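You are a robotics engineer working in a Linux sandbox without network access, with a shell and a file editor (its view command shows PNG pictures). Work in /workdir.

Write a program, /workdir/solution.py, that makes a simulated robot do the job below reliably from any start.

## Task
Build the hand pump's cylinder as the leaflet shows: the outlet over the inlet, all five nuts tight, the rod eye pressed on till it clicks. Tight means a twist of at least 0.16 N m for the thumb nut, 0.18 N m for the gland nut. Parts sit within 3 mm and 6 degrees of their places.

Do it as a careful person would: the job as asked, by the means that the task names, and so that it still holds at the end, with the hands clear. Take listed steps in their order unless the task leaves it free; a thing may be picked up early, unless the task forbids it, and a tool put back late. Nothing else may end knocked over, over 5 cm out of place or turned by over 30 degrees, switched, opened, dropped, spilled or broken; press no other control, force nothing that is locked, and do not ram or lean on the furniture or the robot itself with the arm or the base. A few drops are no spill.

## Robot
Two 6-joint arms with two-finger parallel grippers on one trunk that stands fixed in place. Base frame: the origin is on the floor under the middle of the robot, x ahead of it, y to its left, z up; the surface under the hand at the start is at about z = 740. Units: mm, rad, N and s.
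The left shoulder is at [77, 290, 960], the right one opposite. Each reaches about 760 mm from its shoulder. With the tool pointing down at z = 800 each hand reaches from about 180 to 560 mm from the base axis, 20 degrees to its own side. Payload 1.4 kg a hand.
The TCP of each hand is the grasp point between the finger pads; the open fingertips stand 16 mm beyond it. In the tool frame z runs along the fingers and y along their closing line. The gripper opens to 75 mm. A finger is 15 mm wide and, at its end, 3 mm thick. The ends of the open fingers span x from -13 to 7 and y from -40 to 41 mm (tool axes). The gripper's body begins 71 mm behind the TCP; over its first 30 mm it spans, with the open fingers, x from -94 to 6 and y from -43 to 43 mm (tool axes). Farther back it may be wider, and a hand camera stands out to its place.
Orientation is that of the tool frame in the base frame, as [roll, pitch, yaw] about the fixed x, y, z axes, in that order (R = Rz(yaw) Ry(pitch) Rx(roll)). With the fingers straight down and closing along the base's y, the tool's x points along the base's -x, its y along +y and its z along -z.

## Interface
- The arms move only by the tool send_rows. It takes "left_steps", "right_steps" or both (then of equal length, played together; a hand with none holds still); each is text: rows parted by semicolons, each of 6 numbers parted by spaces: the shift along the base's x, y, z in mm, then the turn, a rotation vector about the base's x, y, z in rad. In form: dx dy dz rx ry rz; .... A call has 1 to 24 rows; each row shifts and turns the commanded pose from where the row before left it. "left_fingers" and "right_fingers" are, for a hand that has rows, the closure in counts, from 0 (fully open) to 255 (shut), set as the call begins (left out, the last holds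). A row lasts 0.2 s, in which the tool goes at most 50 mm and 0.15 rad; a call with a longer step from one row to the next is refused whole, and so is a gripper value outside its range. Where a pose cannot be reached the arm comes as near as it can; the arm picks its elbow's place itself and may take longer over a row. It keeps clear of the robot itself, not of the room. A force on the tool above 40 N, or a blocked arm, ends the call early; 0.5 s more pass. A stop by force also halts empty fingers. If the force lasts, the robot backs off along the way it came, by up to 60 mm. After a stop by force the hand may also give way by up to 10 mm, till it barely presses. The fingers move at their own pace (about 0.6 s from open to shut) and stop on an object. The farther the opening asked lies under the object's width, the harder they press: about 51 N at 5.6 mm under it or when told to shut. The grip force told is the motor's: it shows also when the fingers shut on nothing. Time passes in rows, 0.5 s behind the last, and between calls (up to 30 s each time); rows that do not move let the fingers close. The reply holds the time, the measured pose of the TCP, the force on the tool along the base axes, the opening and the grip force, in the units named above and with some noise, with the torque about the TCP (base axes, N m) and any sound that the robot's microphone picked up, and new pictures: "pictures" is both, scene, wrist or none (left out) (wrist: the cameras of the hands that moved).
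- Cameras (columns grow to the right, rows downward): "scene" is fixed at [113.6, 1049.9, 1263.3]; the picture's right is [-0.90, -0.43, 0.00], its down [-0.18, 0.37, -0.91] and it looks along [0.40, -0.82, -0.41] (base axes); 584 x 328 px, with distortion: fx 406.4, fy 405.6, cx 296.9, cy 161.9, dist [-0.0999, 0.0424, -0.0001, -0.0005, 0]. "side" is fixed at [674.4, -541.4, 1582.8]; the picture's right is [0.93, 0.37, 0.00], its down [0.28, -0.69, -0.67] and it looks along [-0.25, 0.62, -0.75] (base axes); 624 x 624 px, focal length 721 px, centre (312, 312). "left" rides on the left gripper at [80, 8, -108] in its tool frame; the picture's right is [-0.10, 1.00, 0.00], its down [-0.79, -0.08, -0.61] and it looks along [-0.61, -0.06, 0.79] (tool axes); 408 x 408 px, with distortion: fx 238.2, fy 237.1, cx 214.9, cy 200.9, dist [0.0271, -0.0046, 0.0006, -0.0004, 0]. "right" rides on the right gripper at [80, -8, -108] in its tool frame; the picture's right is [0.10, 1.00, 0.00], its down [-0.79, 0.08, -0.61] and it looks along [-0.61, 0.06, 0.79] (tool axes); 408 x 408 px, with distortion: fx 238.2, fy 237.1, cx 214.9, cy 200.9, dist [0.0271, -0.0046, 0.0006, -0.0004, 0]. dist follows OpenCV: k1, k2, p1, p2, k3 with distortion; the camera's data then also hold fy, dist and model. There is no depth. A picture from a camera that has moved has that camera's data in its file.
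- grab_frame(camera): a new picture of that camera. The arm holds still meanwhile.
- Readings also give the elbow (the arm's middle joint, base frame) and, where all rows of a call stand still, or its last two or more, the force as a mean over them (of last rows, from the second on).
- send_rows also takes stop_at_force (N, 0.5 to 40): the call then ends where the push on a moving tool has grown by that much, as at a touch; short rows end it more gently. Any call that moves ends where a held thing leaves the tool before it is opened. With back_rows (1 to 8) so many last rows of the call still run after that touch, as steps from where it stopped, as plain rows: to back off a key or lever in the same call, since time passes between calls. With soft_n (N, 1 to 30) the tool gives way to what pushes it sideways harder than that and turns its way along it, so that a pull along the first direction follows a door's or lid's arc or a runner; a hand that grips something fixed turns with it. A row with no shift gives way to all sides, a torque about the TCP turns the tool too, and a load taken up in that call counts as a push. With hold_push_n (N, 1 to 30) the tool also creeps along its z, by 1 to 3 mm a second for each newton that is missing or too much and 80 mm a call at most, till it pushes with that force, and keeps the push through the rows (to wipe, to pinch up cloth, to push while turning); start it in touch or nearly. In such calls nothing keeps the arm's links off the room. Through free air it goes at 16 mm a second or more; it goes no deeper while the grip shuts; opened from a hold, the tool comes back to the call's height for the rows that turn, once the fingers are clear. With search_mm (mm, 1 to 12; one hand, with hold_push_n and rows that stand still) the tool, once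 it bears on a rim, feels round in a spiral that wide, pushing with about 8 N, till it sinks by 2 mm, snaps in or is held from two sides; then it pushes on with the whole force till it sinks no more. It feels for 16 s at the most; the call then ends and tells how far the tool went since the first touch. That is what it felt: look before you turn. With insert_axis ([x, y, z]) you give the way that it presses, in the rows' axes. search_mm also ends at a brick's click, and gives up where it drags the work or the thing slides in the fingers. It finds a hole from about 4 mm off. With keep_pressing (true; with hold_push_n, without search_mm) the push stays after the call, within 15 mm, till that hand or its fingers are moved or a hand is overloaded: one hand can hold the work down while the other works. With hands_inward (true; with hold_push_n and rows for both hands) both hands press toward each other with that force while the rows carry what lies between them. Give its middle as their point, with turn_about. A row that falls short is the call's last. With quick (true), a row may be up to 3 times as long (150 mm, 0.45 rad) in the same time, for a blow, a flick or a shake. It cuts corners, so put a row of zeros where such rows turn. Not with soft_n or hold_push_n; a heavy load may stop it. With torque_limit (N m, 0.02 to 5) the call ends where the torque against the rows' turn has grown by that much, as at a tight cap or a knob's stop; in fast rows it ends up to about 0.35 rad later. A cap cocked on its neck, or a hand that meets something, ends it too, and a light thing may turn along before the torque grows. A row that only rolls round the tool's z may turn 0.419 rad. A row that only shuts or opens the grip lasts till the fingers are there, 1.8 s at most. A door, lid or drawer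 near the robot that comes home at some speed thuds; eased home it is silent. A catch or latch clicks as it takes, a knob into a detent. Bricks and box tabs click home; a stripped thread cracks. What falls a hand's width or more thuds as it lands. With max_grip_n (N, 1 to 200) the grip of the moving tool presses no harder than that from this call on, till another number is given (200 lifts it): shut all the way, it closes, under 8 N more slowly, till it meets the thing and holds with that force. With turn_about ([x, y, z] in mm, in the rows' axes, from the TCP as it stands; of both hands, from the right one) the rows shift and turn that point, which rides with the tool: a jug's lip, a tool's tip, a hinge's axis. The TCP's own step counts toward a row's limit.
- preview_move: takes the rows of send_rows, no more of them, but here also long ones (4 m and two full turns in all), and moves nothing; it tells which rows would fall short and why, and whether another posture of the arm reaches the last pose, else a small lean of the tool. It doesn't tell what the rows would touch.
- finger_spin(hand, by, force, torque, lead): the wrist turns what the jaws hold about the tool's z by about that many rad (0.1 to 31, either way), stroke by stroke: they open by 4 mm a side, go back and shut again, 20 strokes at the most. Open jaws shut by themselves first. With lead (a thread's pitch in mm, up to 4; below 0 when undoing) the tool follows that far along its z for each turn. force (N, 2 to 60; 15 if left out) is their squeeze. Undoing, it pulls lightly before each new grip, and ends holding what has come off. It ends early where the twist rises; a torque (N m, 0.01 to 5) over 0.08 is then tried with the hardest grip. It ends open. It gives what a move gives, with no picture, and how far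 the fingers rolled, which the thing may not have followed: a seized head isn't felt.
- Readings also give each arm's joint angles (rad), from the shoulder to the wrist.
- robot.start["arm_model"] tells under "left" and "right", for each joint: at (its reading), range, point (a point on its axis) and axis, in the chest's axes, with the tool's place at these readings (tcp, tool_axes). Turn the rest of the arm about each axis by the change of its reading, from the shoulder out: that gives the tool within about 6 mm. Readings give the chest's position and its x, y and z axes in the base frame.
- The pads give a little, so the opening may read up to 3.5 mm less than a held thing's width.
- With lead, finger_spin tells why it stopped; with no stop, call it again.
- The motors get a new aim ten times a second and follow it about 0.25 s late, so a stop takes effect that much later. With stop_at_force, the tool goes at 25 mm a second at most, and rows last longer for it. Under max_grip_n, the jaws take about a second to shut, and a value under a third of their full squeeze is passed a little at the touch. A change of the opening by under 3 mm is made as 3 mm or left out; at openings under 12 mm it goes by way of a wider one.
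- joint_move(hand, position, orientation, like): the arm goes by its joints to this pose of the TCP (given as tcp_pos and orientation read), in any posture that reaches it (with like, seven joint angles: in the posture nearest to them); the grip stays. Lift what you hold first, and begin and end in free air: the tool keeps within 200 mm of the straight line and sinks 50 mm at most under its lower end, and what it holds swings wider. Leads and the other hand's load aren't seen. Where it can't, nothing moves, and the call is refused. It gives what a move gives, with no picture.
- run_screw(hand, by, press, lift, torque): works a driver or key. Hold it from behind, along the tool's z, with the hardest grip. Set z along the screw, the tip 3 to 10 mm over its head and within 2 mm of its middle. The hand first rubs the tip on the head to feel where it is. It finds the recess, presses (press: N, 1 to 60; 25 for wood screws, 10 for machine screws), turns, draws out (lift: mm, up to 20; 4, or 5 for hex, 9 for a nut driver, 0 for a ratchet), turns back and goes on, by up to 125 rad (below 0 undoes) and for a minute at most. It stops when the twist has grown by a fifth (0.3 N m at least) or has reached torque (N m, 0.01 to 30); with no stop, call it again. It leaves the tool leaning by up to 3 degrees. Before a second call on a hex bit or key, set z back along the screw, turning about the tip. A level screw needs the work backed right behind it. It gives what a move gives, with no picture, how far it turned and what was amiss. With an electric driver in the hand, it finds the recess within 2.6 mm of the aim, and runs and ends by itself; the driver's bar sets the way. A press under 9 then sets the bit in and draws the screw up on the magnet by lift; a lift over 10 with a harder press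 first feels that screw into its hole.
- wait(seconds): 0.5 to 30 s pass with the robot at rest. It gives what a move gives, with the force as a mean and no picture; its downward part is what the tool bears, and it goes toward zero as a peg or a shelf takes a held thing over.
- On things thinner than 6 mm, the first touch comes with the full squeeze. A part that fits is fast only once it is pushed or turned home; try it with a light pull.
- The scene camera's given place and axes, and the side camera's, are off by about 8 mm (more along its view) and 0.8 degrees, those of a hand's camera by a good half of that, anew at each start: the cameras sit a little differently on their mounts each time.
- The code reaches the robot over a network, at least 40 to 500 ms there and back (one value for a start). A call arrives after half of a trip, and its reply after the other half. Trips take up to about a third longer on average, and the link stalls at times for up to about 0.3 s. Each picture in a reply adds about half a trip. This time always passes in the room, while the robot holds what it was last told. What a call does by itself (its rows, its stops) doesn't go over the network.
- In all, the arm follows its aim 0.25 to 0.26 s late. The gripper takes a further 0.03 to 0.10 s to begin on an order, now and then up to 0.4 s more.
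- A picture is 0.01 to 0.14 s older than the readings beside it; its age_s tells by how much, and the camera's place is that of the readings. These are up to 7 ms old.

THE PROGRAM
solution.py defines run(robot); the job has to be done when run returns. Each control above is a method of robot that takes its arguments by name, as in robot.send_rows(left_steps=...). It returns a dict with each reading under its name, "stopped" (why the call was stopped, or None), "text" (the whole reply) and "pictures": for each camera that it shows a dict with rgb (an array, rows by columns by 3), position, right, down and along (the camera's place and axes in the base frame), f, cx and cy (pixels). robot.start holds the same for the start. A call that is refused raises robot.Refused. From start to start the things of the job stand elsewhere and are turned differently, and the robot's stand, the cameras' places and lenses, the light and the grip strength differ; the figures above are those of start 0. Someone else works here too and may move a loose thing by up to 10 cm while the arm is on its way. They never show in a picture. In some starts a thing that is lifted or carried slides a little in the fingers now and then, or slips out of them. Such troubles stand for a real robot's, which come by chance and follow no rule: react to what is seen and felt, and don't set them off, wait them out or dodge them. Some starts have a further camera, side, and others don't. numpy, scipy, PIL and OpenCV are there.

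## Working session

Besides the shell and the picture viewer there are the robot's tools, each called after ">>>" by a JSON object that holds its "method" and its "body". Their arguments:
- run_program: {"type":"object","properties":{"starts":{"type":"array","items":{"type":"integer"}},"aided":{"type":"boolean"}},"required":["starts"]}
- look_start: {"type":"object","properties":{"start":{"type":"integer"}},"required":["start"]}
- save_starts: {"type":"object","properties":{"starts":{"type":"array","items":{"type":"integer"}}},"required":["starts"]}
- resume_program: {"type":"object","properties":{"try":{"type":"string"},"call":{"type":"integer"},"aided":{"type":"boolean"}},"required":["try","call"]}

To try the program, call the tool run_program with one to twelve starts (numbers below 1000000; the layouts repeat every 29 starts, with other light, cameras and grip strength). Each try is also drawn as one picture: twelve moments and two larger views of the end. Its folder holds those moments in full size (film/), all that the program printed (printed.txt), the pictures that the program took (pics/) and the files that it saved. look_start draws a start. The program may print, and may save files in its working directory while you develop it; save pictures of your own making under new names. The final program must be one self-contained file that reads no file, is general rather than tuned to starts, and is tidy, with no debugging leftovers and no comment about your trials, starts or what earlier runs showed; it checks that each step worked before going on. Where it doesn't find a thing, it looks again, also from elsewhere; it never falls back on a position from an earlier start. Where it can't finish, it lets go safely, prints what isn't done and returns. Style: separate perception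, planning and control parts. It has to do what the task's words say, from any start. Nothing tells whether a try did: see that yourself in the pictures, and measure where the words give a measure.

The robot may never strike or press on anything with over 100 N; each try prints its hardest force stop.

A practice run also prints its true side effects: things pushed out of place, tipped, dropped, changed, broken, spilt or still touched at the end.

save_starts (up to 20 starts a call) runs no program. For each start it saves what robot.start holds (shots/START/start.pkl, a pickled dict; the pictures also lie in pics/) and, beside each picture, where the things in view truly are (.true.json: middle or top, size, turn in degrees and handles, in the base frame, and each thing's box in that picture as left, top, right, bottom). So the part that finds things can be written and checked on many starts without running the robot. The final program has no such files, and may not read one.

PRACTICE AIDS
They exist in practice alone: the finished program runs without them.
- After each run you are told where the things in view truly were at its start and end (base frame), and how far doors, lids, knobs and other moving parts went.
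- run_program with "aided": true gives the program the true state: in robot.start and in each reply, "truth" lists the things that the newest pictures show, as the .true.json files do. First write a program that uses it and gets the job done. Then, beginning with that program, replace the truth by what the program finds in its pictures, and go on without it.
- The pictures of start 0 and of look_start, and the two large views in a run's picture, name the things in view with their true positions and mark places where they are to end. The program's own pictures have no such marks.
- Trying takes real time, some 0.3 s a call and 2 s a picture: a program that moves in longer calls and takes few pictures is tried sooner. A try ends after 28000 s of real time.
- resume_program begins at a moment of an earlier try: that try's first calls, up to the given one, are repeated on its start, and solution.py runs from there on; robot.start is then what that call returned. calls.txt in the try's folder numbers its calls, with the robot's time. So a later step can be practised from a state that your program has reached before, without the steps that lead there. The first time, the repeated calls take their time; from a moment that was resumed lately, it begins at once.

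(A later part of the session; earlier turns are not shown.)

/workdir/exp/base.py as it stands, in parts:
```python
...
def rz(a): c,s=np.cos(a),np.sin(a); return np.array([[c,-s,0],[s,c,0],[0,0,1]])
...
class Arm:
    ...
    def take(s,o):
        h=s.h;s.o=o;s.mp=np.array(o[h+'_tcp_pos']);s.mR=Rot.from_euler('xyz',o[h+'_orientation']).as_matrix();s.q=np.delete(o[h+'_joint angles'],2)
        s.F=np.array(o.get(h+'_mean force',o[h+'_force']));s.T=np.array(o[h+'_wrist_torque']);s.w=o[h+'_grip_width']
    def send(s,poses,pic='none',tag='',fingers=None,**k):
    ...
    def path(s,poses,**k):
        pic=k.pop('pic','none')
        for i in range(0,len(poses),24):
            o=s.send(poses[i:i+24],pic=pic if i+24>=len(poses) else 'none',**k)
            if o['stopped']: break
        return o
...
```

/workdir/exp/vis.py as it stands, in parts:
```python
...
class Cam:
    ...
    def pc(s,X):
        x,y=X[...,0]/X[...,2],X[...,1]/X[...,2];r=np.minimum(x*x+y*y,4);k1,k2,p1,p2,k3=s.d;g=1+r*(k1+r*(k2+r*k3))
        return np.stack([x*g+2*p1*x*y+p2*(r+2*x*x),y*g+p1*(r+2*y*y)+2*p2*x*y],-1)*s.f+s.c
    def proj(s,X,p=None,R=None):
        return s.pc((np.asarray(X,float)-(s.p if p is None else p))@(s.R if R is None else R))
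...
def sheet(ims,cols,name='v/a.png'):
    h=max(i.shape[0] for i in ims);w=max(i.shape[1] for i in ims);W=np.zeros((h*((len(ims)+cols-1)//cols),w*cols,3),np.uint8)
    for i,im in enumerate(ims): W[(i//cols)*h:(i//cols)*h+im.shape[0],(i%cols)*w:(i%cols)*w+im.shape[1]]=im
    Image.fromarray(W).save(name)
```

View /workdir/v/a.png

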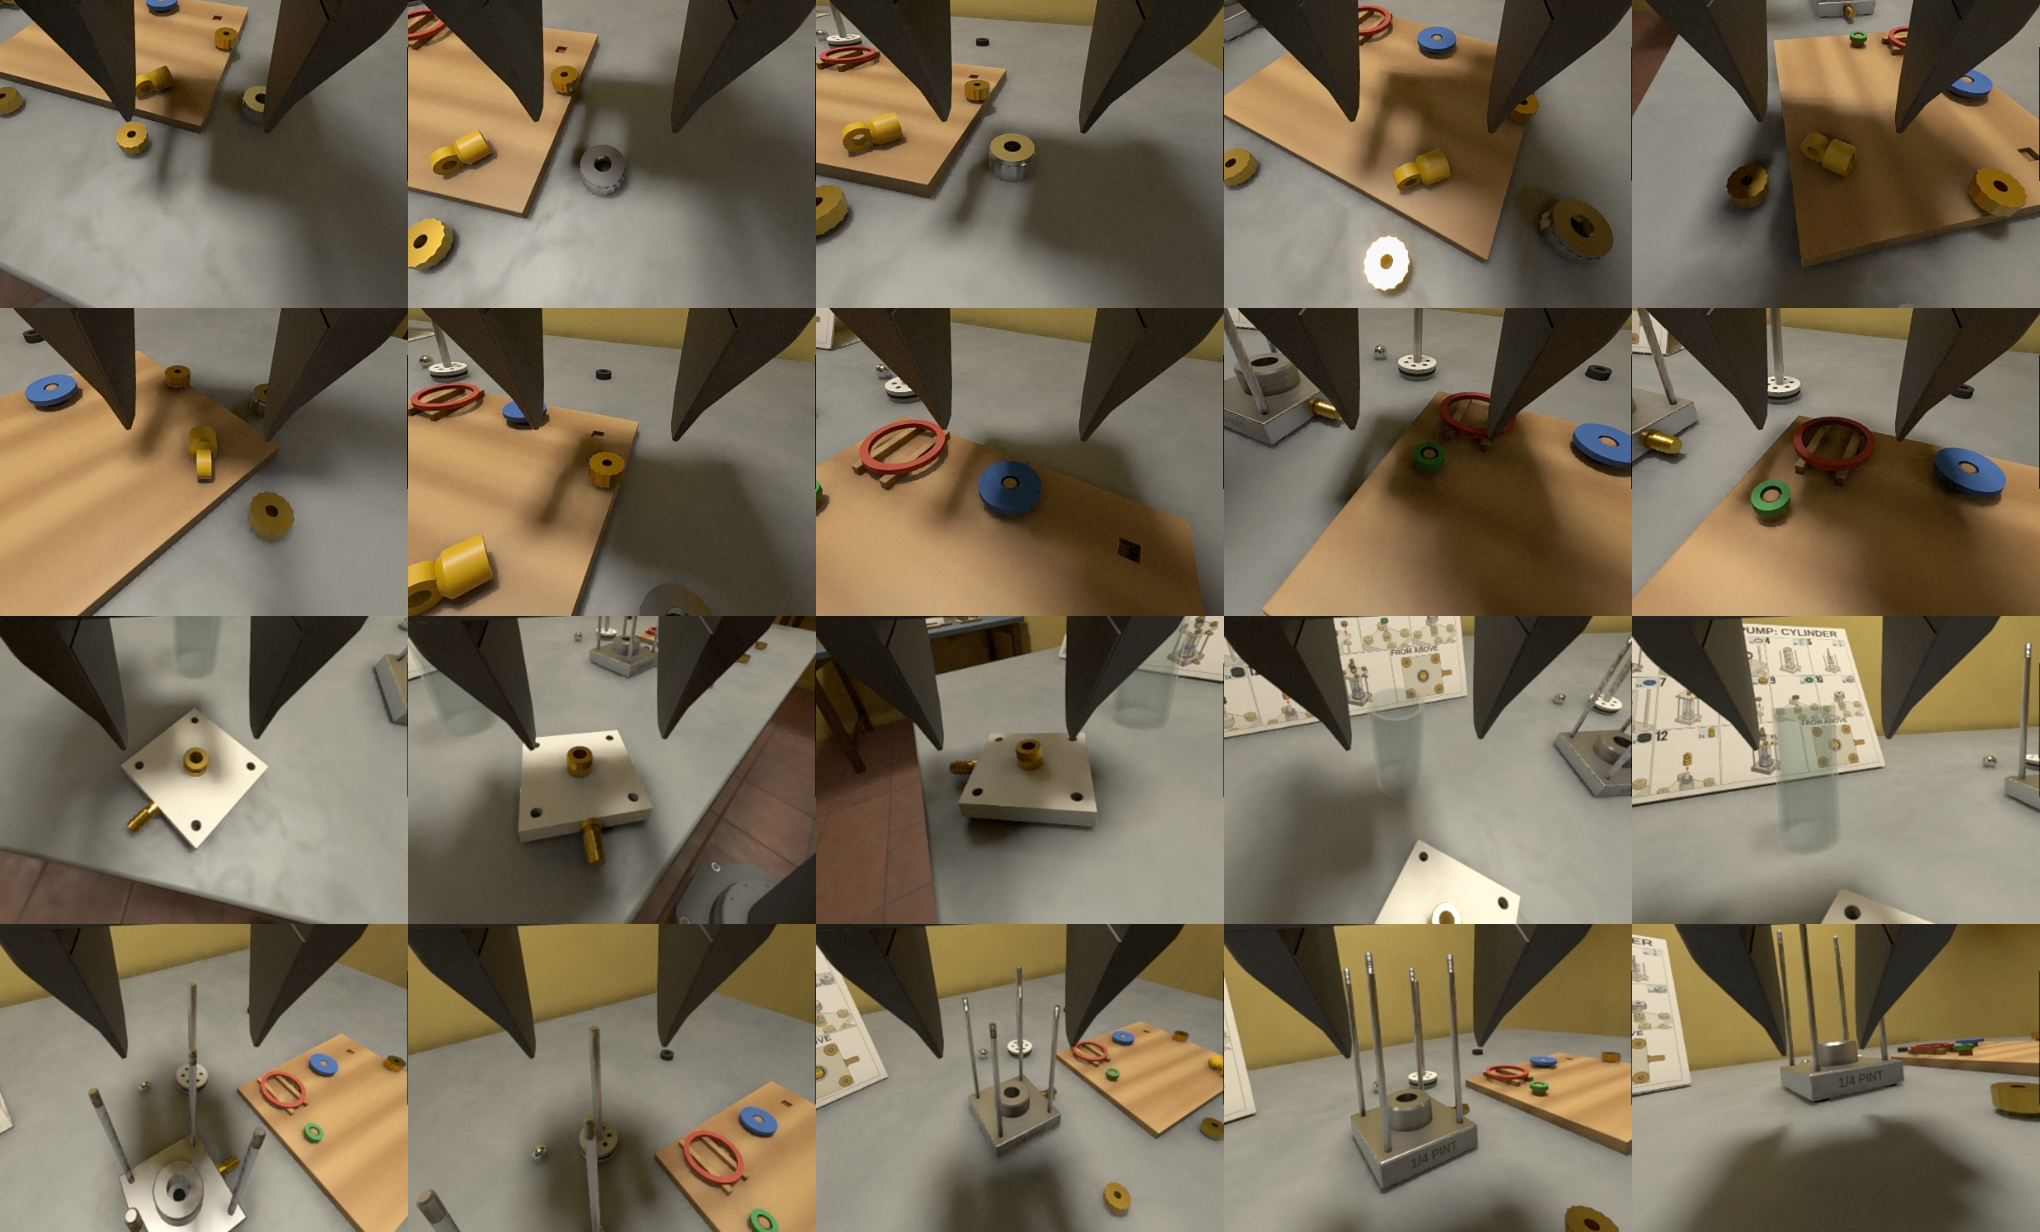

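```bash
cd /workdir; python3 - <<'E'
import sys; sys.path.insert(0,'exp')
from vis import *
d=pickle.load(open(f'runs/005_start0/log.pkl','rb'))
def im(i,x,y,r=50):
    a=((list(d['log'][i]['o']['pictures'].values())[0]['rgb'][::-1,::-1]/255.)**.7*255).astype(np.uint8)
    return cv2.resize(cv2.getRectSubPix(a,(2*r,2*r),(x,y+100)),(330,330),interpolation=cv2.INTER_CUBIC)
sheet([im(56,375,172,35),im(33,196,156,35),im(33,56,132,40),im(37,45,265,45),im(46,172,145,30),im(47,213,138,30),im(55,185,190,45),im(52,178,262,45),im(40,200,140,50),im(40,138,190,30),im(55,145,45,25),im(39,193,55,30)],4)
E
```

```text
(no output)
```

View /workdir/v/a.png

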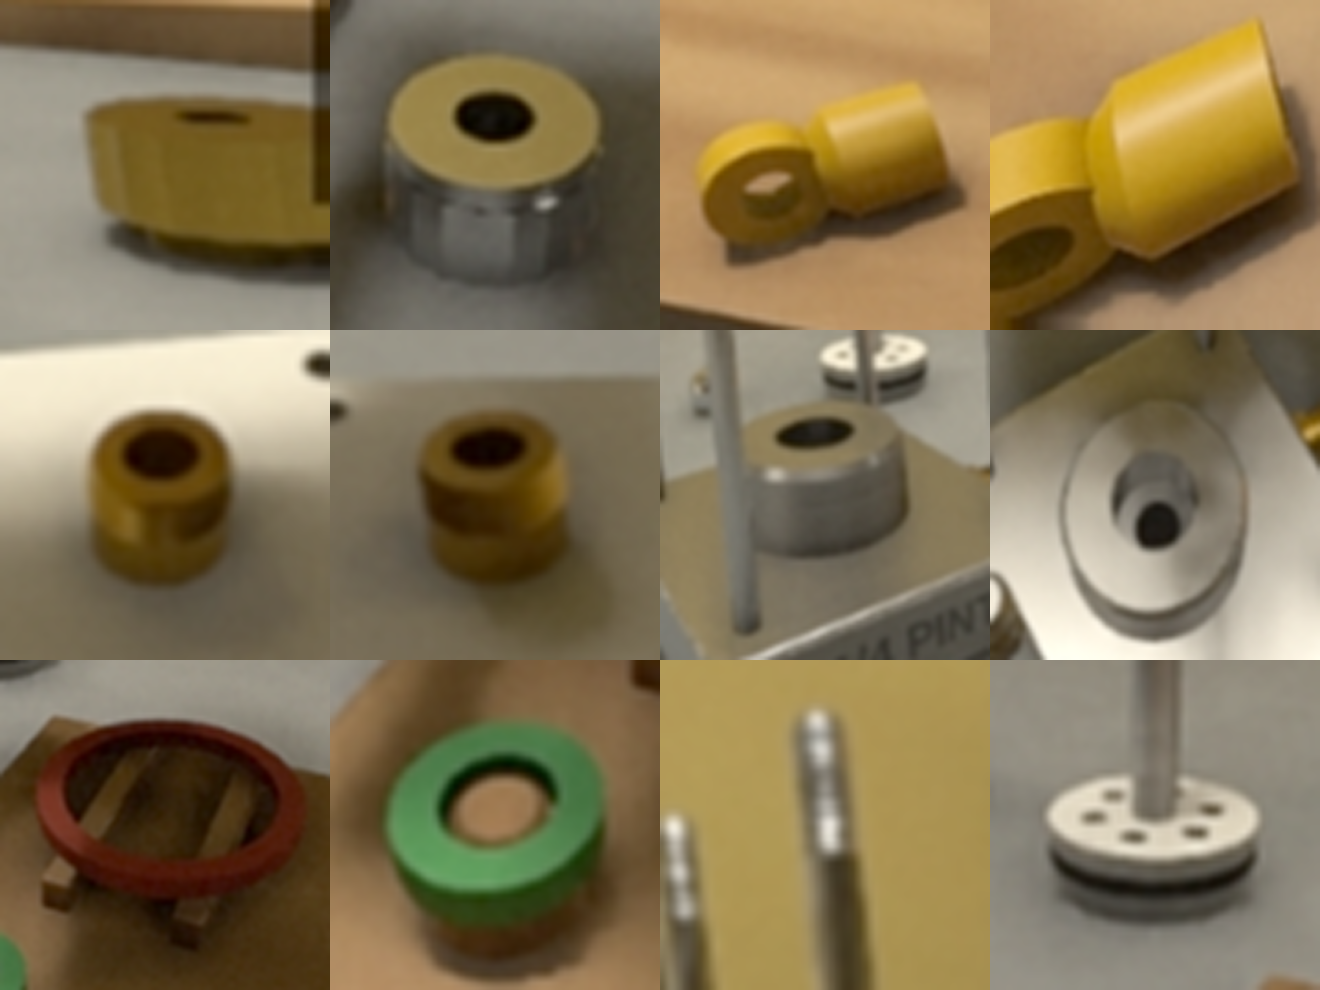

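```bash
cd /workdir; cat > exp/edges.py <<'E'
from vis import *
XA=np.array([[0,0,1.],[0,1,0],[-1,0,0]])
class Tube:
    def __init__(s,r,z0,z1,hole=0,at=(0,0),F=np.eye(3),opaque=True,rims='tb',sides=True):
        s.__dict__.update(locals())
        s.o=F@np.array([at[0],at[1],0.])
    def edges(s,eye,step,n=None):
        e=(eye-s.o)@s.F;P=[];T=[];I=[]
        def ring(r,z,k,half):
            m=max(8,int(2*np.pi*r/step));a=(np.arange(m)+.5)*2*np.pi/m;c,si=np.cos(a),np.sin(a)
            v=(c*e[0]+si*e[1]>r) if half else np.ones(m,bool)
            P.append(np.c_[r*c,r*si,np.full(m,z)][v]);T.append(np.c_[-si,c,0*c][v]);I.append(np.full(v.sum(),k))
        for k,(nm,z,face) in enumerate((('t',s.z1,e[2]>s.z1),('b',s.z0,e[2]<s.z0))):
            if nm in s.rims: ring(s.r,z,k,not face and s.opaque)
            if s.hole and face: ring(s.hole,z,2,False)
        d=np.hypot(e[0],e[1])
        if s.sides and d>s.r*1.05:
            m=max(1,int((s.z1-s.z0)/step));z=s.z0+(np.arange(m)+.5)/m*(s.z1-s.z0)
            for sg in(1,-1):
                a=np.arctan2(e[1],e[0])+sg*np.arccos(s.r/d)
                P.append(np.c_[np.full(m,s.r*np.cos(a)),np.full(m,s.r*np.sin(a)),z]);T.append(np.tile([0,0,1.],(m,1)));I.append(np.full(m,3))
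        if not P: return np.zeros((0,3)),np.zeros((0,3)),np.zeros(0,int)
        return np.vstack(P)@s.F.T+s.o,np.vstack(T)@s.F.T,np.concatenate(I)
    def blocks(s,X,eye,grow=-.3):
        if not s.opaque or s.hole>15: return np.zeros(len(X),bool)
        p=(X-s.o)@s.F;d=(eye-s.o)@s.F-p
        a=d[:,0]**2+d[:,1]**2+1e-9;b=(p[:,0]*d[:,0]+p[:,1]*d[:,1])/a;c=(p[:,0]**2+p[:,1]**2-(s.r+grow)**2)/a
        D=b*b-c;q=np.sqrt(np.maximum(D,0));t0=(s.z0-grow-p[:,2])/(d[:,2]+1e-9);t1=(s.z1+grow-p[:,2])/(d[:,2]+1e-9)
        return (D>0)&(np.maximum(np.maximum(-b-q,np.minimum(t0,t1)),0)<np.minimum(np.minimum(-b+q,np.maximum(t0,t1)),1))
class Box:
    def __init__(s,hx,hy,z0,z1,at=(0,0),rims='tb'):
        s.c=np.array([at[0],at[1],(z0+z1)/2]);s.h=np.array([hx,hy,(z1-z0)/2]);s.rims=rims
    def edges(s,eye,step):
        e=eye-s.c;P=[];T=[];I=[]
        for k in range(3):
            i,j=(k+1)%3,(k+2)%3
            for a in(1,-1):
                for b in(1,-1):
                    if a*e[i]>s.h[i] or b*e[j]>s.h[j]:
                        m=max(1,int(2*s.h[k]/step));p=np.zeros((m,3));p[:,i]=a*s.h[i];p[:,j]=b*s.h[j];p[:,k]=((np.arange(m)+.5)/m*2-1)*s.h[k]
                        kind=3 if k==2 else int(p[0,2]<0)
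                        if kind==1 and 'b' not in s.rims: continue
                        P.append(p+s.c);T.append(np.tile(np.eye(3)[k],(m,1)));I.append(np.full(m,kind))
        return np.vstack(P),np.vstack(T),np.concatenate(I)
    def blocks(s,X,eye,grow=-.3):
        d=eye-X+1e-9;t0=(s.c-s.h-grow-X)/d;t1=(s.c+s.h+grow-X)/d
        return np.maximum(np.minimum(t0,t1).max(1),0)<np.minimum(np.maximum(t0,t1).min(1),1)
class Ball:
    def __init__(s,r): s.r=r;s.c=np.array([0,0,r])
    def edges(s,eye,step):
        e=eye-s.c;d=np.linalg.norm(e);e=e/d;u=np.cross(e,[0,.1,1]);u/=np.linalg.norm(u);v=np.cross(e,u)
        m=max(8,int(2*np.pi*s.r/step));a=np.arange(m)[:,None]*2*np.pi/m
        return s.c+e*s.r**2/d+s.r*np.sqrt(1-(s.r/d)**2)*(u*np.cos(a)+v*np.sin(a)),v*np.cos(a)-u*np.sin(a),np.zeros(m,int)
    def blocks(s,X,eye,grow=-.3):
        d=eye-X;t=np.clip(((s.c-X)*d).sum(1)/(d*d).sum(1),0,1);return np.linalg.norm(X+d*t[:,None]-s.c,axis=1)<s.r+grow
DIM=dict(fh=45,fz=20,bz=38,br=22,bh=10,rr=3,rp=35,rz=168,ir=6,iz=10,hh=45,hz=16,gz=35,gr=10,gh=5.5,hr=3.7,hp=35,oz=8,
 nr=11.2,nz=14,n0=4,nh=3,Gr=14.5,Gz=17,Gh=5.5,ur=12,uz=10,uh=5.5,sr=28.5,sh=23.5,sz=4,dr=19,dh=5.5,dz=4,er=10,eh=5.5,ez=5,
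 Br=27,Bh=24,Bz=115,pr=22.5,pz=14,qr=5,qz=163,pp=14,ph=3,ar=9.5,Px=115,Py=95,Pz=12)
def shapes(D):
    g=type('D',(),D);C=[(1,1),(1,-1),(-1,1),(-1,-1)]
    return {'cylinder foot':[Box(g.fh,g.fh,0,g.fz),Tube(g.br,g.fz,g.bz,g.bh),Tube(g.ir,45,70,at=(-g.iz,0),F=XA)]+[Tube(g.rr,g.fz,g.rz,at=(a*g.rp,b*g.rp)) for a,b in C],
     'cylinder head':[Box(g.hh,g.hh,0,g.hz),Tube(g.gr,g.hz,g.gz,g.gh),Tube(g.ir,45,70,at=(-g.oz,0),F=XA)]+[Tube(g.hr,1,g.hz,at=(a*g.hp,b*g.hp),rims='t',sides=False) for a,b in C],
     'thumb nut':[Tube(g.nr,g.n0,g.nz,g.nh)],'gland nut':[Tube(g.Gr,0,g.Gz,g.Gh)],'rubber buffer':[Tube(g.ur,0,g.uz,g.uh)],
     'barrel seal':[Tube(g.sr,0,g.sz,g.sh)],'valve disc':[Tube(g.dr,0,g.dz,g.dh)],'gland seal':[Tube(g.er,0,g.ez,g.eh)],
     'clear barrel':[Tube(g.Br,0,g.Bz,g.Bh,opaque=False)],'valve ball':[Ball(g.ar)],
     'pump piston':[Tube(g.pr,0,g.pz),Tube(g.qr,g.pz,g.qz)],'parts board':[Box(g.Px,g.Py,0,g.Pz)]}
def world(truth):
    out=[]
    for t in truth:
        if t['name'] in('rod eye','pump leaflet') or t['tilt']: continue
        out.append(dict(name=t['name'],p=np.array([*t['centre'][:2],t['foot_top_z'][0]]),R=rz(np.radians(t['yaw']))))
    return out
def fingermask(cam,o,h):
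    w=o[h+'_grip_width']/2;p=np.array(o[h+'_tcp_pos']);R=Rot.from_euler('xyz',o[h+'_orientation']).as_matrix();m=np.zeros((408,408),np.uint8)
    parts=[[(x,s*(w+y),z) for x,y,z in[(7,0,16),(7,3,16),(-13,0,16),(-13,3,16),(7,30,-60),(7,0,-60),(-60,0,-40),(-60,25,-40),(7,30,-71)]] for s in(1,-1)]
    parts.append([(x,y,z) for x in(7,-94) for y in(-70,70) for z in(-60,-100)])
    for P in parts: cv2.fillConvexPoly(m,cv2.convexHull(cam.proj(np.array(P)@R.T+p).astype(np.int32)),1)
    return cv2.dilate(m,np.ones((19,19),np.uint8))>0
def edgels(cam,W,S,mask,px=4):
    out=[]
    for wi,t in enumerate(W):
        z=(t['p']-cam.p)@cam.R[:,2]
        if z<20: continue
        eye=(cam.p-t['p'])@t['R'];step=max(z,100)/238*px
        for k,s in enumerate(S[t['name']]):
            P,T,I=s.edges(eye,step)
            out.append((P@t['R'].T+t['p'],T@t['R'].T,np.c_[np.full(len(P),wi),np.full(len(P),k),I]))
    X,T,I=[np.concatenate(a) for a in zip(*out)]
    uv=cam.proj(X);v=(((X-cam.p)@cam.R)[:,2]>30)&(uv>5).all(1)&(uv<402).all(1)
    X,T,I,uv=X[v],T[v],I[v],uv[v];v=~mask[uv[:,1].astype(int),uv[:,0].astype(int)]
    for wi,t in enumerate(W):
        eye=(cam.p-t['p'])@t['R'];P=(X-t['p'])@t['R']
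        for k,s in enumerate(S[t['name']]): v&=~s.blocks(P,eye)|((I[:,0]==wi)&(I[:,1]==k))
    X,T,I,uv=X[v],T[v],I[v],uv[v]
    t=cam.proj(X+T*.1)-uv;t/=np.linalg.norm(t,axis=1)[:,None]+1e-12
    return X,I,uv,np.c_[t[:,1],-t[:,0]]
def profiles(cam,uv,n,reach):
    if not hasattr(cam,'img'): cam.img=cv2.GaussianBlur(cam.rgb.astype(np.float32),(0,0),.6)
    s=np.arange(-reach-1,reach+1.01,.5);G=(uv[:,None]+n[:,None]*s[None,:,None]).astype(np.float32);t=np.c_[-n[:,1],n[:,0]][:,None].astype(np.float32)
    V=sum(cv2.remap(cam.img,(G+t*k)[...,0],(G+t*k)[...,1],cv2.INTER_LINEAR,borderMode=cv2.BORDER_REPLICATE) for k in(-1,0,1))/3
    D=np.linalg.norm(V[:,2:]-V[:,:-2],axis=2);return s[1:-1],D,V[:,1:-1].mean(2)
def match(cam,uv,n,reach):
    s,D,V=profiles(cam,uv,n,reach)
    pk=(D[:,1:-1]>=D[:,:-2])&(D[:,1:-1]>D[:,2:]);st=D[:,1:-1]/(V[:,1:-1]+25)
    sc=pk*np.minimum(st,.3)**.7*np.exp(-.5*(s[1:-1]/(reach*.6))**2)
    j=sc.argmax(1)+1;i=np.arange(len(uv));a,b,c=D[i,j-1],D[i,j],D[i,j+1]
    off=s[j]+.25*(a-c)/np.minimum(a-2*b+c,-1e-6);w=np.clip((st[i,j-1]-.03)/.12,0,1)*(sc[i,j-1]>0)
    return np.where(w>0,off,0),w
def draw(cam,uv,w=None,k=2):
    im=cv2.resize(cam.rgb,None,fx=k,fy=k,interpolation=cv2.INTER_CUBIC)
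    for i,u in enumerate(uv): cv2.circle(im,tuple((((u+.5)*k-.5)*16).astype(int)),12,(0,255,0) if w is None or w[i]>.3 else (255,0,255),-1,cv2.LINE_AA,4)
    return im
def camjac(cam,X,n):
    Y=(X-cam.p)@cam.R;u=cam.pc(Y);g=np.stack([((cam.pc(Y+e*.01)-u)*n).sum(1)/.01 for e in np.eye(3)],1)@cam.R.T
    return g,np.c_[-g,-np.cross(X-cam.p,g)]
def coarse(cam,W,S,mask):
    img=cv2.GaussianBlur(np.log(cam.rgb.astype(np.float32)+15),(0,0),1.3);gx,gy=cv2.Sobel(img,-1,1,0)/8,cv2.Sobel(img,-1,0,1)/8
    maps=np.stack([np.minimum(np.linalg.norm(gx*np.cos(a)+gy*np.sin(a),axis=2),.12)-.7*np.minimum(np.linalg.norm(-gx*np.sin(a)+gy*np.cos(a),axis=2),.12) for a in np.arange(12)*np.pi/12])*~mask
    X,I,uv,n=edgels(cam,W,S,mask,7);b=np.round(np.arctan2(n[:,1],n[:,0])/np.pi*12).astype(int)%12
    g=np.radians(np.arange(-6.5,6.6,.5));Rs=Rot.from_rotvec(np.stack(np.meshgrid(g,g,g[3:-3:3]),-1).reshape(-1,3)).as_matrix()
    Y=(X-cam.p)@cam.R;u=np.clip(np.round(cam.pc(Y@Rs)).astype(int),0,407);sc=maps[b,u[...,1],u[...,0]].mean(1)
    cam.R=cam.R@Rs[sc.argmax()]
def refine(cam,W,S,mask,reaches=(10,7,5,4,3,2.5,2)):
    p0=cam.p.copy()
    for r in reaches:
        X,I,uv,n=edgels(cam,W,S,mask);off,w0=match(cam,uv,n,r);g,J=camjac(cam,X,n);d=np.zeros(6)
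        for _ in range(5):
            e=off-J@d;w=w0/(1+(e/(r*.25))**2);H=J.T@(J*w[:,None])+np.diag([1/15**2]*3+[1]*3);d=np.linalg.solve(H,J.T@(w*off)+np.r_[(p0-cam.p)/15**2,0,0,0])
        cam.p=cam.p+d[:3];cam.R=Rot.from_rotvec(d[3:]).as_matrix()@cam.R
    return X,I,uv,n,e,w,H
E
cat > exp/fitcams.py <<'E'
from edges import *
import sys
S=shapes(DIM);out=[]
for run in ['004_start0','004_start4','004_start6','005_start0']:
    d=pickle.load(open(f'runs/{run}/log.pkl','rb'));W=world(d['start']['truth'])
    for i,e in enumerate(d['log']):
        if not e['o']['pictures'] or e['tag'] in('grip','open','in','shut','drag','lift','','x'): continue
        h=e['h'];cam=Cam(e['o']['pictures'][h]);cam.p0,cam.R0=cam.p.copy(),cam.R.copy();m=fingermask(cam,e['o'],h)
        if run[2]=='5' and i>30:
            for t in W:
                if t['name']=='thumb nut' and t['p'][1]==-239:t['p'][:2]=353,-181
        coarse(cam,W,S,m);X,I,uv,n,r,w,H=refine(cam,W,S,m)
        out.append(dict(run=run,i=i,h=h,cam=cam,m=m,W=W,e=e,H=H,q=w.mean(),uv=uv,w=w))
        if run=='004_start0' and i%2: print(run,i,h,len(w),w.mean().round(2),cam.p-cam.p0,np.degrees(Rot.from_matrix(cam.R@cam.R0.T).as_rotvec()))
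for o in out: del o['cam'].img
pickle.dump(out,open('v/cams.pkl','wb'))
sheet([draw(o['cam'],o['uv'],o['w'],1.5)[:460] for o in out[4::26]],3)
E
time PYTHONPATH=exp python3 exp/fitcams.py
```

```text
Traceback (most recent call last):
  File "/workdir/exp/fitcams.py", line 1, in <module>
    from edges import *
  File "/workdir/exp/edges.py", line 1, in <module>
    from vis import *
  File "/workdir/exp/vis.py", line 2, in <module>
    import cv2
ModuleNotFoundError: No module named 'cv2'

real	0m0.698s
user	0m0.631s
sys	0m0.096s
```

View /workdir/v/a.png

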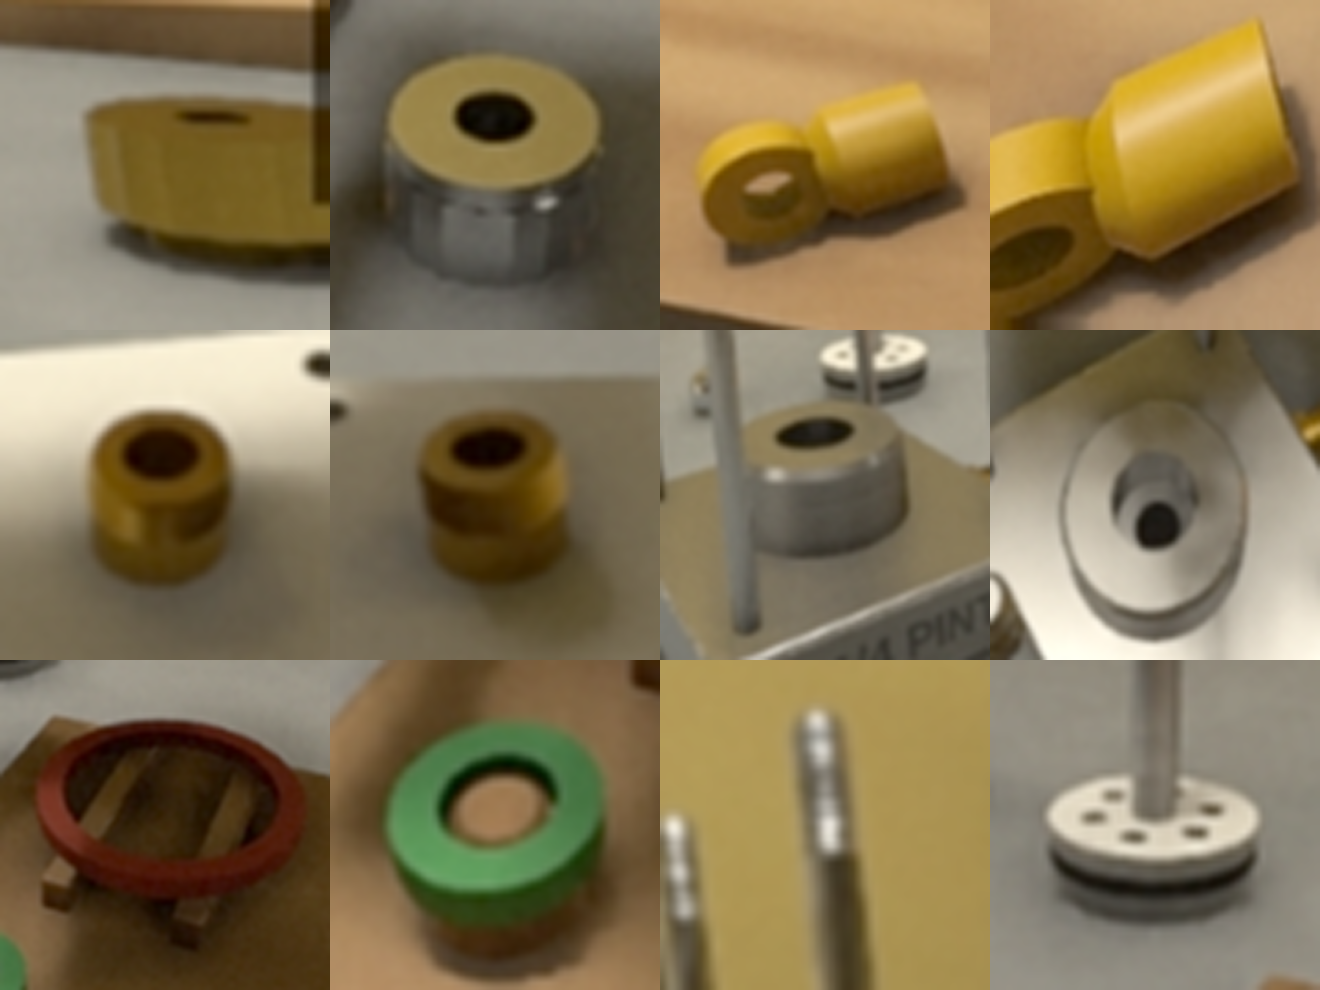

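```bash
cd /workdir; time python3 exp/fitcams.py
```

```text
004_start0 1 left 148 0.71 [ 11.59   9.28 -12.21] [ 3.84  2.87 -0.7 ]
004_start0 3 left 281 0.4 [10.46 -7.17  5.9 ] [ 2.94  5.23 -0.81]
004_start0 5 left 353 0.29 [-3.12  9.46 -3.73] [-0.13  4.3  -3.3 ]
004_start0 7 left 418 0.46 [ 6.07  2.9  -3.89] [-1.47  4.44 -1.36]
004_start0 9 left 612 0.28 [-0.32 -8.11 11.43] [-1.51  4.02 -1.65]
004_start0 11 left 635 0.39 [  7.51 -18.04  15.78] [2.66 6.28 0.38]
004_start0 13 left 429 0.44 [  7.69 -12.51  -2.01] [ 4.2   3.66 -0.11]
004_start0 15 left 416 0.35 [ -7.08 -13.01   1.73] [4.06 3.53 0.68]
004_start0 17 left 596 0.38 [ 5.65 -0.18 -1.12] [-0.41  4.5  -1.09]
004_start0 19 left 475 0.27 [-15.23   5.04   1.44] [-1.58  3.55 -2.91]
004_start0 21 left 260 0.43 [-8.39 10.54  2.16] [-3.84  3.46 -0.84]
004_start0 27 right 436 0.64 [ -2.64   4.29 -10.79] [ 0.91 -0.16  1.64]
004_start0 29 right 597 0.52 [-1.75  9.18 -3.7 ] [ 0.24 -0.95  1.69]
004_start0 31 right 569 0.58 [ 0.56  3.94 -7.81] [ 0.25 -1.79  1.9 ]
004_start0 33 right 461 0.56 [ -0.8    1.94 -10.26] [ 0.63 -1.52  1.4 ]
004_start0 35 right 630 0.56 [  0.25   2.44 -10.52] [ 0.88 -1.52  1.42]
004_start0 37 right 690 0.49 [ -0.9    0.25 -11.62] [ 1.57 -1.4   1.43]
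004_start0 39 right 609 0.42 [ 2.11 -2.02 -8.66] [ 2.07 -0.05  1.68]
004_start0 41 right 626 0.53 [-0.39  5.6  -9.96] [ 0.73 -0.83  1.84]
004_start0 43 right 547 0.36 [  0.22  -6.36 -11.47] [ 2.74 -1.21  1.61]
004_start0 45 right 406 0.61 [-3.15 -0.26 -8.14] [ 0.96 -2.31  1.76]
004_start0 47 right 183 0.73 [-3.76  6.02 -7.18] [-1.41 -2.63  1.7 ]/workdir/exp/edges.py:121: RuntimeWarning: Mean of empty slice.
  Y=(X-cam.p)@cam.R;u=np.clip(np.round(cam.pc(Y@Rs)).astype(int),0,407);sc=maps[b,u[...,1],u[...,0]].mean(1)
numpy/_core/_methods.py:136: RuntimeWarning: invalid value encountered in divide
  ret = um.true_divide(
Traceback (most recent call last):
  File "/workdir/exp/fitcams.py", line 12, in <module>
    coarse(cam,W,S,m);X,I,uv,n,r,w,H=refine(cam,W,S,m)
                                     ~~~~~~^^^^^^^^^^^
  File "/workdir/exp/edges.py", line 126, in refine
    X,I,uv,n=edgels(cam,W,S,mask);off,w0=match(cam,uv,n,r);g,J=camjac(cam,X,n);d=np.zeros(6)
                                         ~~~~~^^^^^^^^^^^^
  File "/workdir/exp/edges.py", line 103, in match
    s,D,V=profiles(cam,uv,n,reach)
          ~~~~~~~~^^^^^^^^^^^^^^^^
  File "/workdir/exp/edges.py", line 100, in profiles
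    V=sum(cv2.remap(cam.img,(G+t*k)[...,0],(G+t*k)[...,1],cv2.INTER_LINEAR,borderMode=cv2.BORDER_REPLICATE) for k in(-1,0,1))/3
      ~~~^^^^^^^^^^^^^^^^^^^^^^^^^^^^^^^^^^^^^^^^^^^^^^^^^^^^^^^^^^^^^^^^^^^^^^^^^^^^^^^^^^^^^^^^^^^^^^^^^^^^^^^^^^^^^^^^^^^^
  File "/workdir/exp/edges.py", line 100, in <genexpr>
    V=sum(cv2.remap(cam.img,(G+t*k)[...,0],(G+t*k)[...,1],cv2.INTER_LINEAR,borderMode=cv2.BORDER_REPLICATE) for k in(-1,0,1))/3
          ~~~~~~~~~^^^^^^^^^^^^^^^^^^^^^^^^^^^^^^^^^^^^^^^^^^^^^^^^^^^^^^^^^^^^^^^^^^^^^^^^^^^^^^^^^^^^^^^^
cv2.error: OpenCV(4.12.0) /io/opencv/modules/imgproc/src/imgwarp.cpp:1703: error: (-215:Assertion failed) !_map1.empty() in function 'remap'


real	0m28.717s
user	0m24.846s
sys	0m3.801s
```

```bash
cd /workdir; sed -i 's/        coarse(cam,W,S,m);X/        if len(edgels(cam,W,S,m)[0])<100: continue\n        coarse(cam,W,S,m);X/' exp/fitcams.py; python3 exp/fitcams.py >/dev/null; python3 - <<'E'
import sys; sys.path.insert(0,'exp')
from edges import *
O=pickle.load(open('v/cams.pkl','rb'))
f=lambda r,i:[o for o in O if o['run']==r and o['i']==i][0]
ims=[]
for r,i,x,y in [('005_start0',55,130,40),('005_start0',46,130,40),('005_start0',52,130,0)]:
    o=f(r,i);ims.append(draw(o['cam'],o['uv'],o['w'],2.5)[int(y*2.5):int(y*2.5)+640,int(x*2.5):int(x*2.5)+480])
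sheet(ims,3)
E
```

```text
(no output)
```

View /workdir/v/a.png

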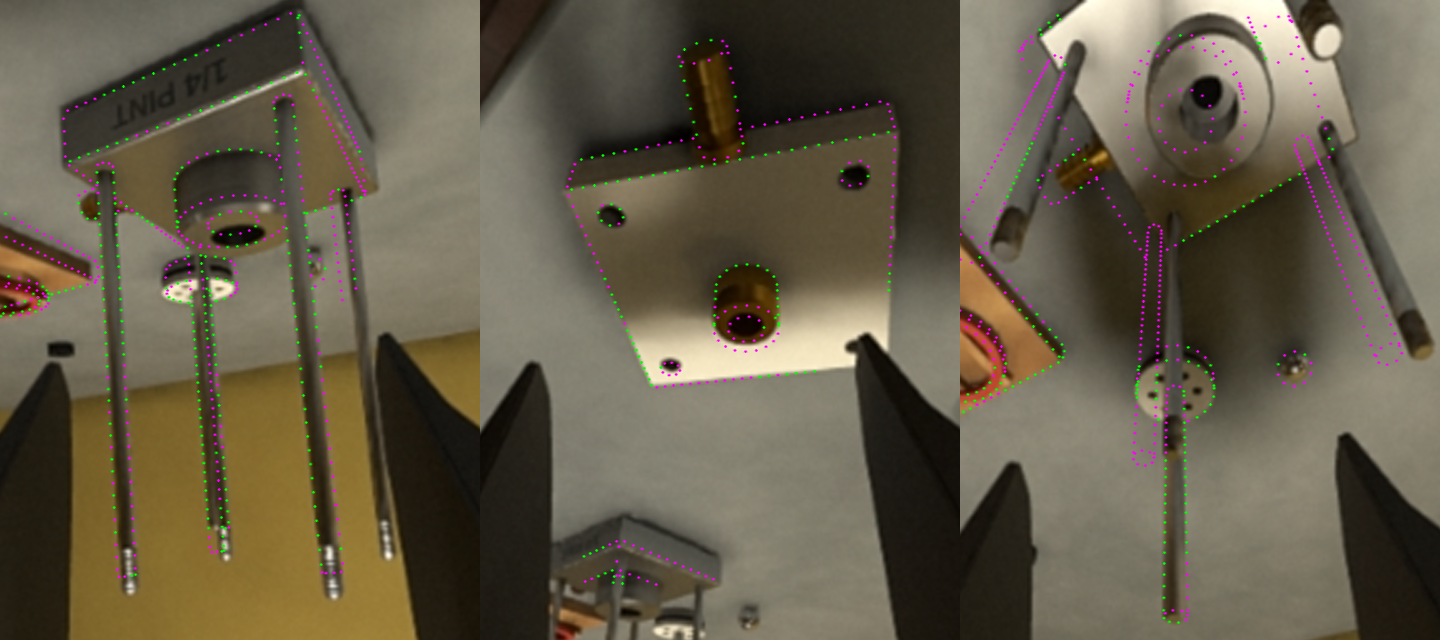

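```bash
cd /workdir; python3 - <<'E'
s=open('exp/edges.py').read()
s=s.replace("R=rz(np.radians(t['yaw']))))\n","R=rz(np.radians(t['yaw']))))\n        if t['name'] in('cylinder foot','cylinder head'): out[-1]['p']=out[-1]['p']-12.5*out[-1]['R'][:,0]\n        out[-1]['p0']=out[-1]['p'].copy();out[-1]['dy']=0\n")
open('exp/edges.py','w').write(s)
E
sed -i "s/t\['p'\]\[:2\]=353,-181/t['p'][:2]=t['p0'][:2]=353,-181/; s/        if run\[2\]=='5' and i>30:/        if run[2]=='5':/" exp/fitcams.py; python3 exp/fitcams.py >/dev/null; cat > exp/fitdims.py <<'E'
from edges import *
import scipy.sparse as sp, scipy.sparse.linalg as sl
O=pickle.load(open('v/cams.pkl','rb'));D=dict(DIM)
O=[o for o in O if o['q']>.3]
keys=[k for k in D if k not in('pp','ph')]
Ws={};n=len(keys)
for o in O:
    if id(o['W']) not in Ws: Ws[id(o['W'])]=(n,o['W']);n+=3*len(o['W'])
for o in O:o['k']=n;n+=6
def own(cam,W,S,X,I,D):
    out=np.zeros((len(keys),len(X),3))
    for wi,t in enumerate(W):
        sel=I[:,0]==wi
        if not sel.any():continue
        z=(t['p']-cam.p)@cam.R[:,2];eye=(cam.p-t['p'])@t['R'];step=max(z,100)/238*4
        for k,s in enumerate(S[t['name']]):
            ss=np.nonzero(sel&(I[:,1]==k))[0]
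            if not len(ss):continue
            P=s.edges(eye,step)[0];j=np.argmin(((((X[ss]-t['p'])@t['R'])[:,None]-P)**2).sum(2),1)
            for ki,key in enumerate(keys):
                s2=S2[ki][t['name']][k]
                if all(np.array_equal(s2.__dict__[a],s.__dict__[a]) for a in s.__dict__ if a!='s'):continue
                P2=s2.edges(eye,step)[0]
                if len(P2)==len(P): out[ki,ss]=((P2-P)[j]/1e-5)@t['R'].T
    return out
for r in (5,4,3,2.5,2,2,1.5,1.5):
    S=shapes(D);S2=[shapes({**D,k:D[k]+1e-5}) for k in keys];H=np.zeros((n,n));b=np.zeros(n)
    for o in O:
        cam=o['cam'];X,I,uv,nn=edgels(cam,o['W'],S,o['m']);off,w=match(cam,uv,nn,r);w=w/(1+(off/(r*.35))**2);g,J=camjac(cam,X,nn)
        k0,W=Ws[id(o['W'])];Jw=np.zeros((len(X),3*len(W)));i=np.arange(len(X));P=np.array([t['p'] for t in W])[I[:,0]]
        Jw[i,3*I[:,0]]=g[:,0];Jw[i,3*I[:,0]+1]=g[:,1];Jw[i,3*I[:,0]+2]=np.cross(X-P,g)[:,2]*np.isin(I[:,0],[k for k,t in enumerate(W) if t['name'] in('cylinder foot','cylinder head','parts board')])
        A=np.c_[(own(cam,o['W'],S,X,I,D)*g).sum(2).T,Jw,J];ix=np.r_[0:len(keys),k0:k0+3*len(W),o['k']:o['k']+6]
        H[np.ix_(ix,ix)]+=A.T@(A*w[:,None]);b[ix]+=A.T@(w*off);o['H']=J.T@(J*w[:,None]);o['uv']=uv;o['w']=w;o['q']=w.mean()
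        H[ix[-6:],ix[-6:]]+=[.01]*3+[1]*3
    H[range(len(keys)),range(len(keys))]+=1
    for k0,W in Ws.values():
        for i,t in enumerate(W):
            ix=k0+3*i+np.arange(3);pw=np.array([100,100,1e6]);H[ix,ix]+=pw;b[ix]-=pw*np.r_[(t['p']-t['p0'])[:2],t['dy']]
    x=np.linalg.solve(H,b)
    for i,k in enumerate(keys):D[k]+=x[i]
    for k0,W in Ws.values():
        for i,t in enumerate(W):t['p'][:2]+=x[k0+3*i:k0+3*i+2];t['R']=rz(x[k0+3*i+2])@t['R'];t['dy']+=x[k0+3*i+2]
    for o in O:c=o['cam'];d=x[o['k']:o['k']+6];c.p=c.p+d[:3];c.R=Rot.from_rotvec(d[3:]).as_matrix()@c.R
    print(r,len(O),np.mean([o['q'] for o in O]))
print({k:round(float(v),2) for k,v in D.items()})
for o in O: del o['cam'].img
pickle.dump(O,open('v/cams2.pkl','wb'));pickle.dump(D,open('v/dims.pkl','wb'))
f=lambda r,i:[o for o in O if o['run']==r and o['i']==i][0]
ims=[]
for r,i,x,y in [('005_start0',55,130,40),('005_start0',46,130,40),('005_start0',52,130,0)]:
    o=f(r,i);ims.append(draw(o['cam'],o['uv'],o['w'],2.5)[int(y*2.5):int(y*2.5)+640,int(x*2.5):int(x*2.5)+480])
sheet(ims,3)
E
time python3 exp/fitdims.py
```

```text
5 153 0.7955267854715741
4 153 0.8020948505564086
3 153 0.7711734105109023
2.5 153 0.7465210695845759
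2 153 0.70934090770407
2 153 0.7124009477607111
1.5 153 0.6568353073519689
1.5 153 0.6601006985435306
{'fh': 44.62, 'fz': 22.27, 'bz': 43.78, 'br': 21.81, 'bh': 9.66, 'rr': 2.71, 'rp': 34.0, 'rz': 166.49, 'ir': 5.21, 'iz': 11.68, 'hh': 45.07, 'hz': 18.46, 'gz': 34.6, 'gr': 9.75, 'gh': 5.01, 'hr': 3.37, 'hp': 34.03, 'oz': 11.24, 'nr': 11.06, 'nz': 13.51, 'n0': 2.97, 'nh': 2.81, 'Gr': 14.38, 'Gz': 16.64, 'Gh': 4.92, 'ur': 11.5, 'uz': 9.71, 'uh': 5.13, 'sr': 28.3, 'sh': 22.93, 'sz': 4.15, 'dr': 18.84, 'dh': 3.91, 'dz': 4.04, 'er': 9.69, 'eh': 5.71, 'ez': 4.63, 'Br': 26.46, 'Bh': 22.99, 'Bz': 115.11, 'pr': 22.42, 'pz': 15.42, 'qr': 4.67, 'qz': 160.71, 'pp': 14.0, 'ph': 3.0, 'ar': 8.86, 'Px': 114.81, 'Py': 94.77, 'Pz': 11.28}
real	0m49.937s
user	1m37.362s
sys	0m0.410s
```

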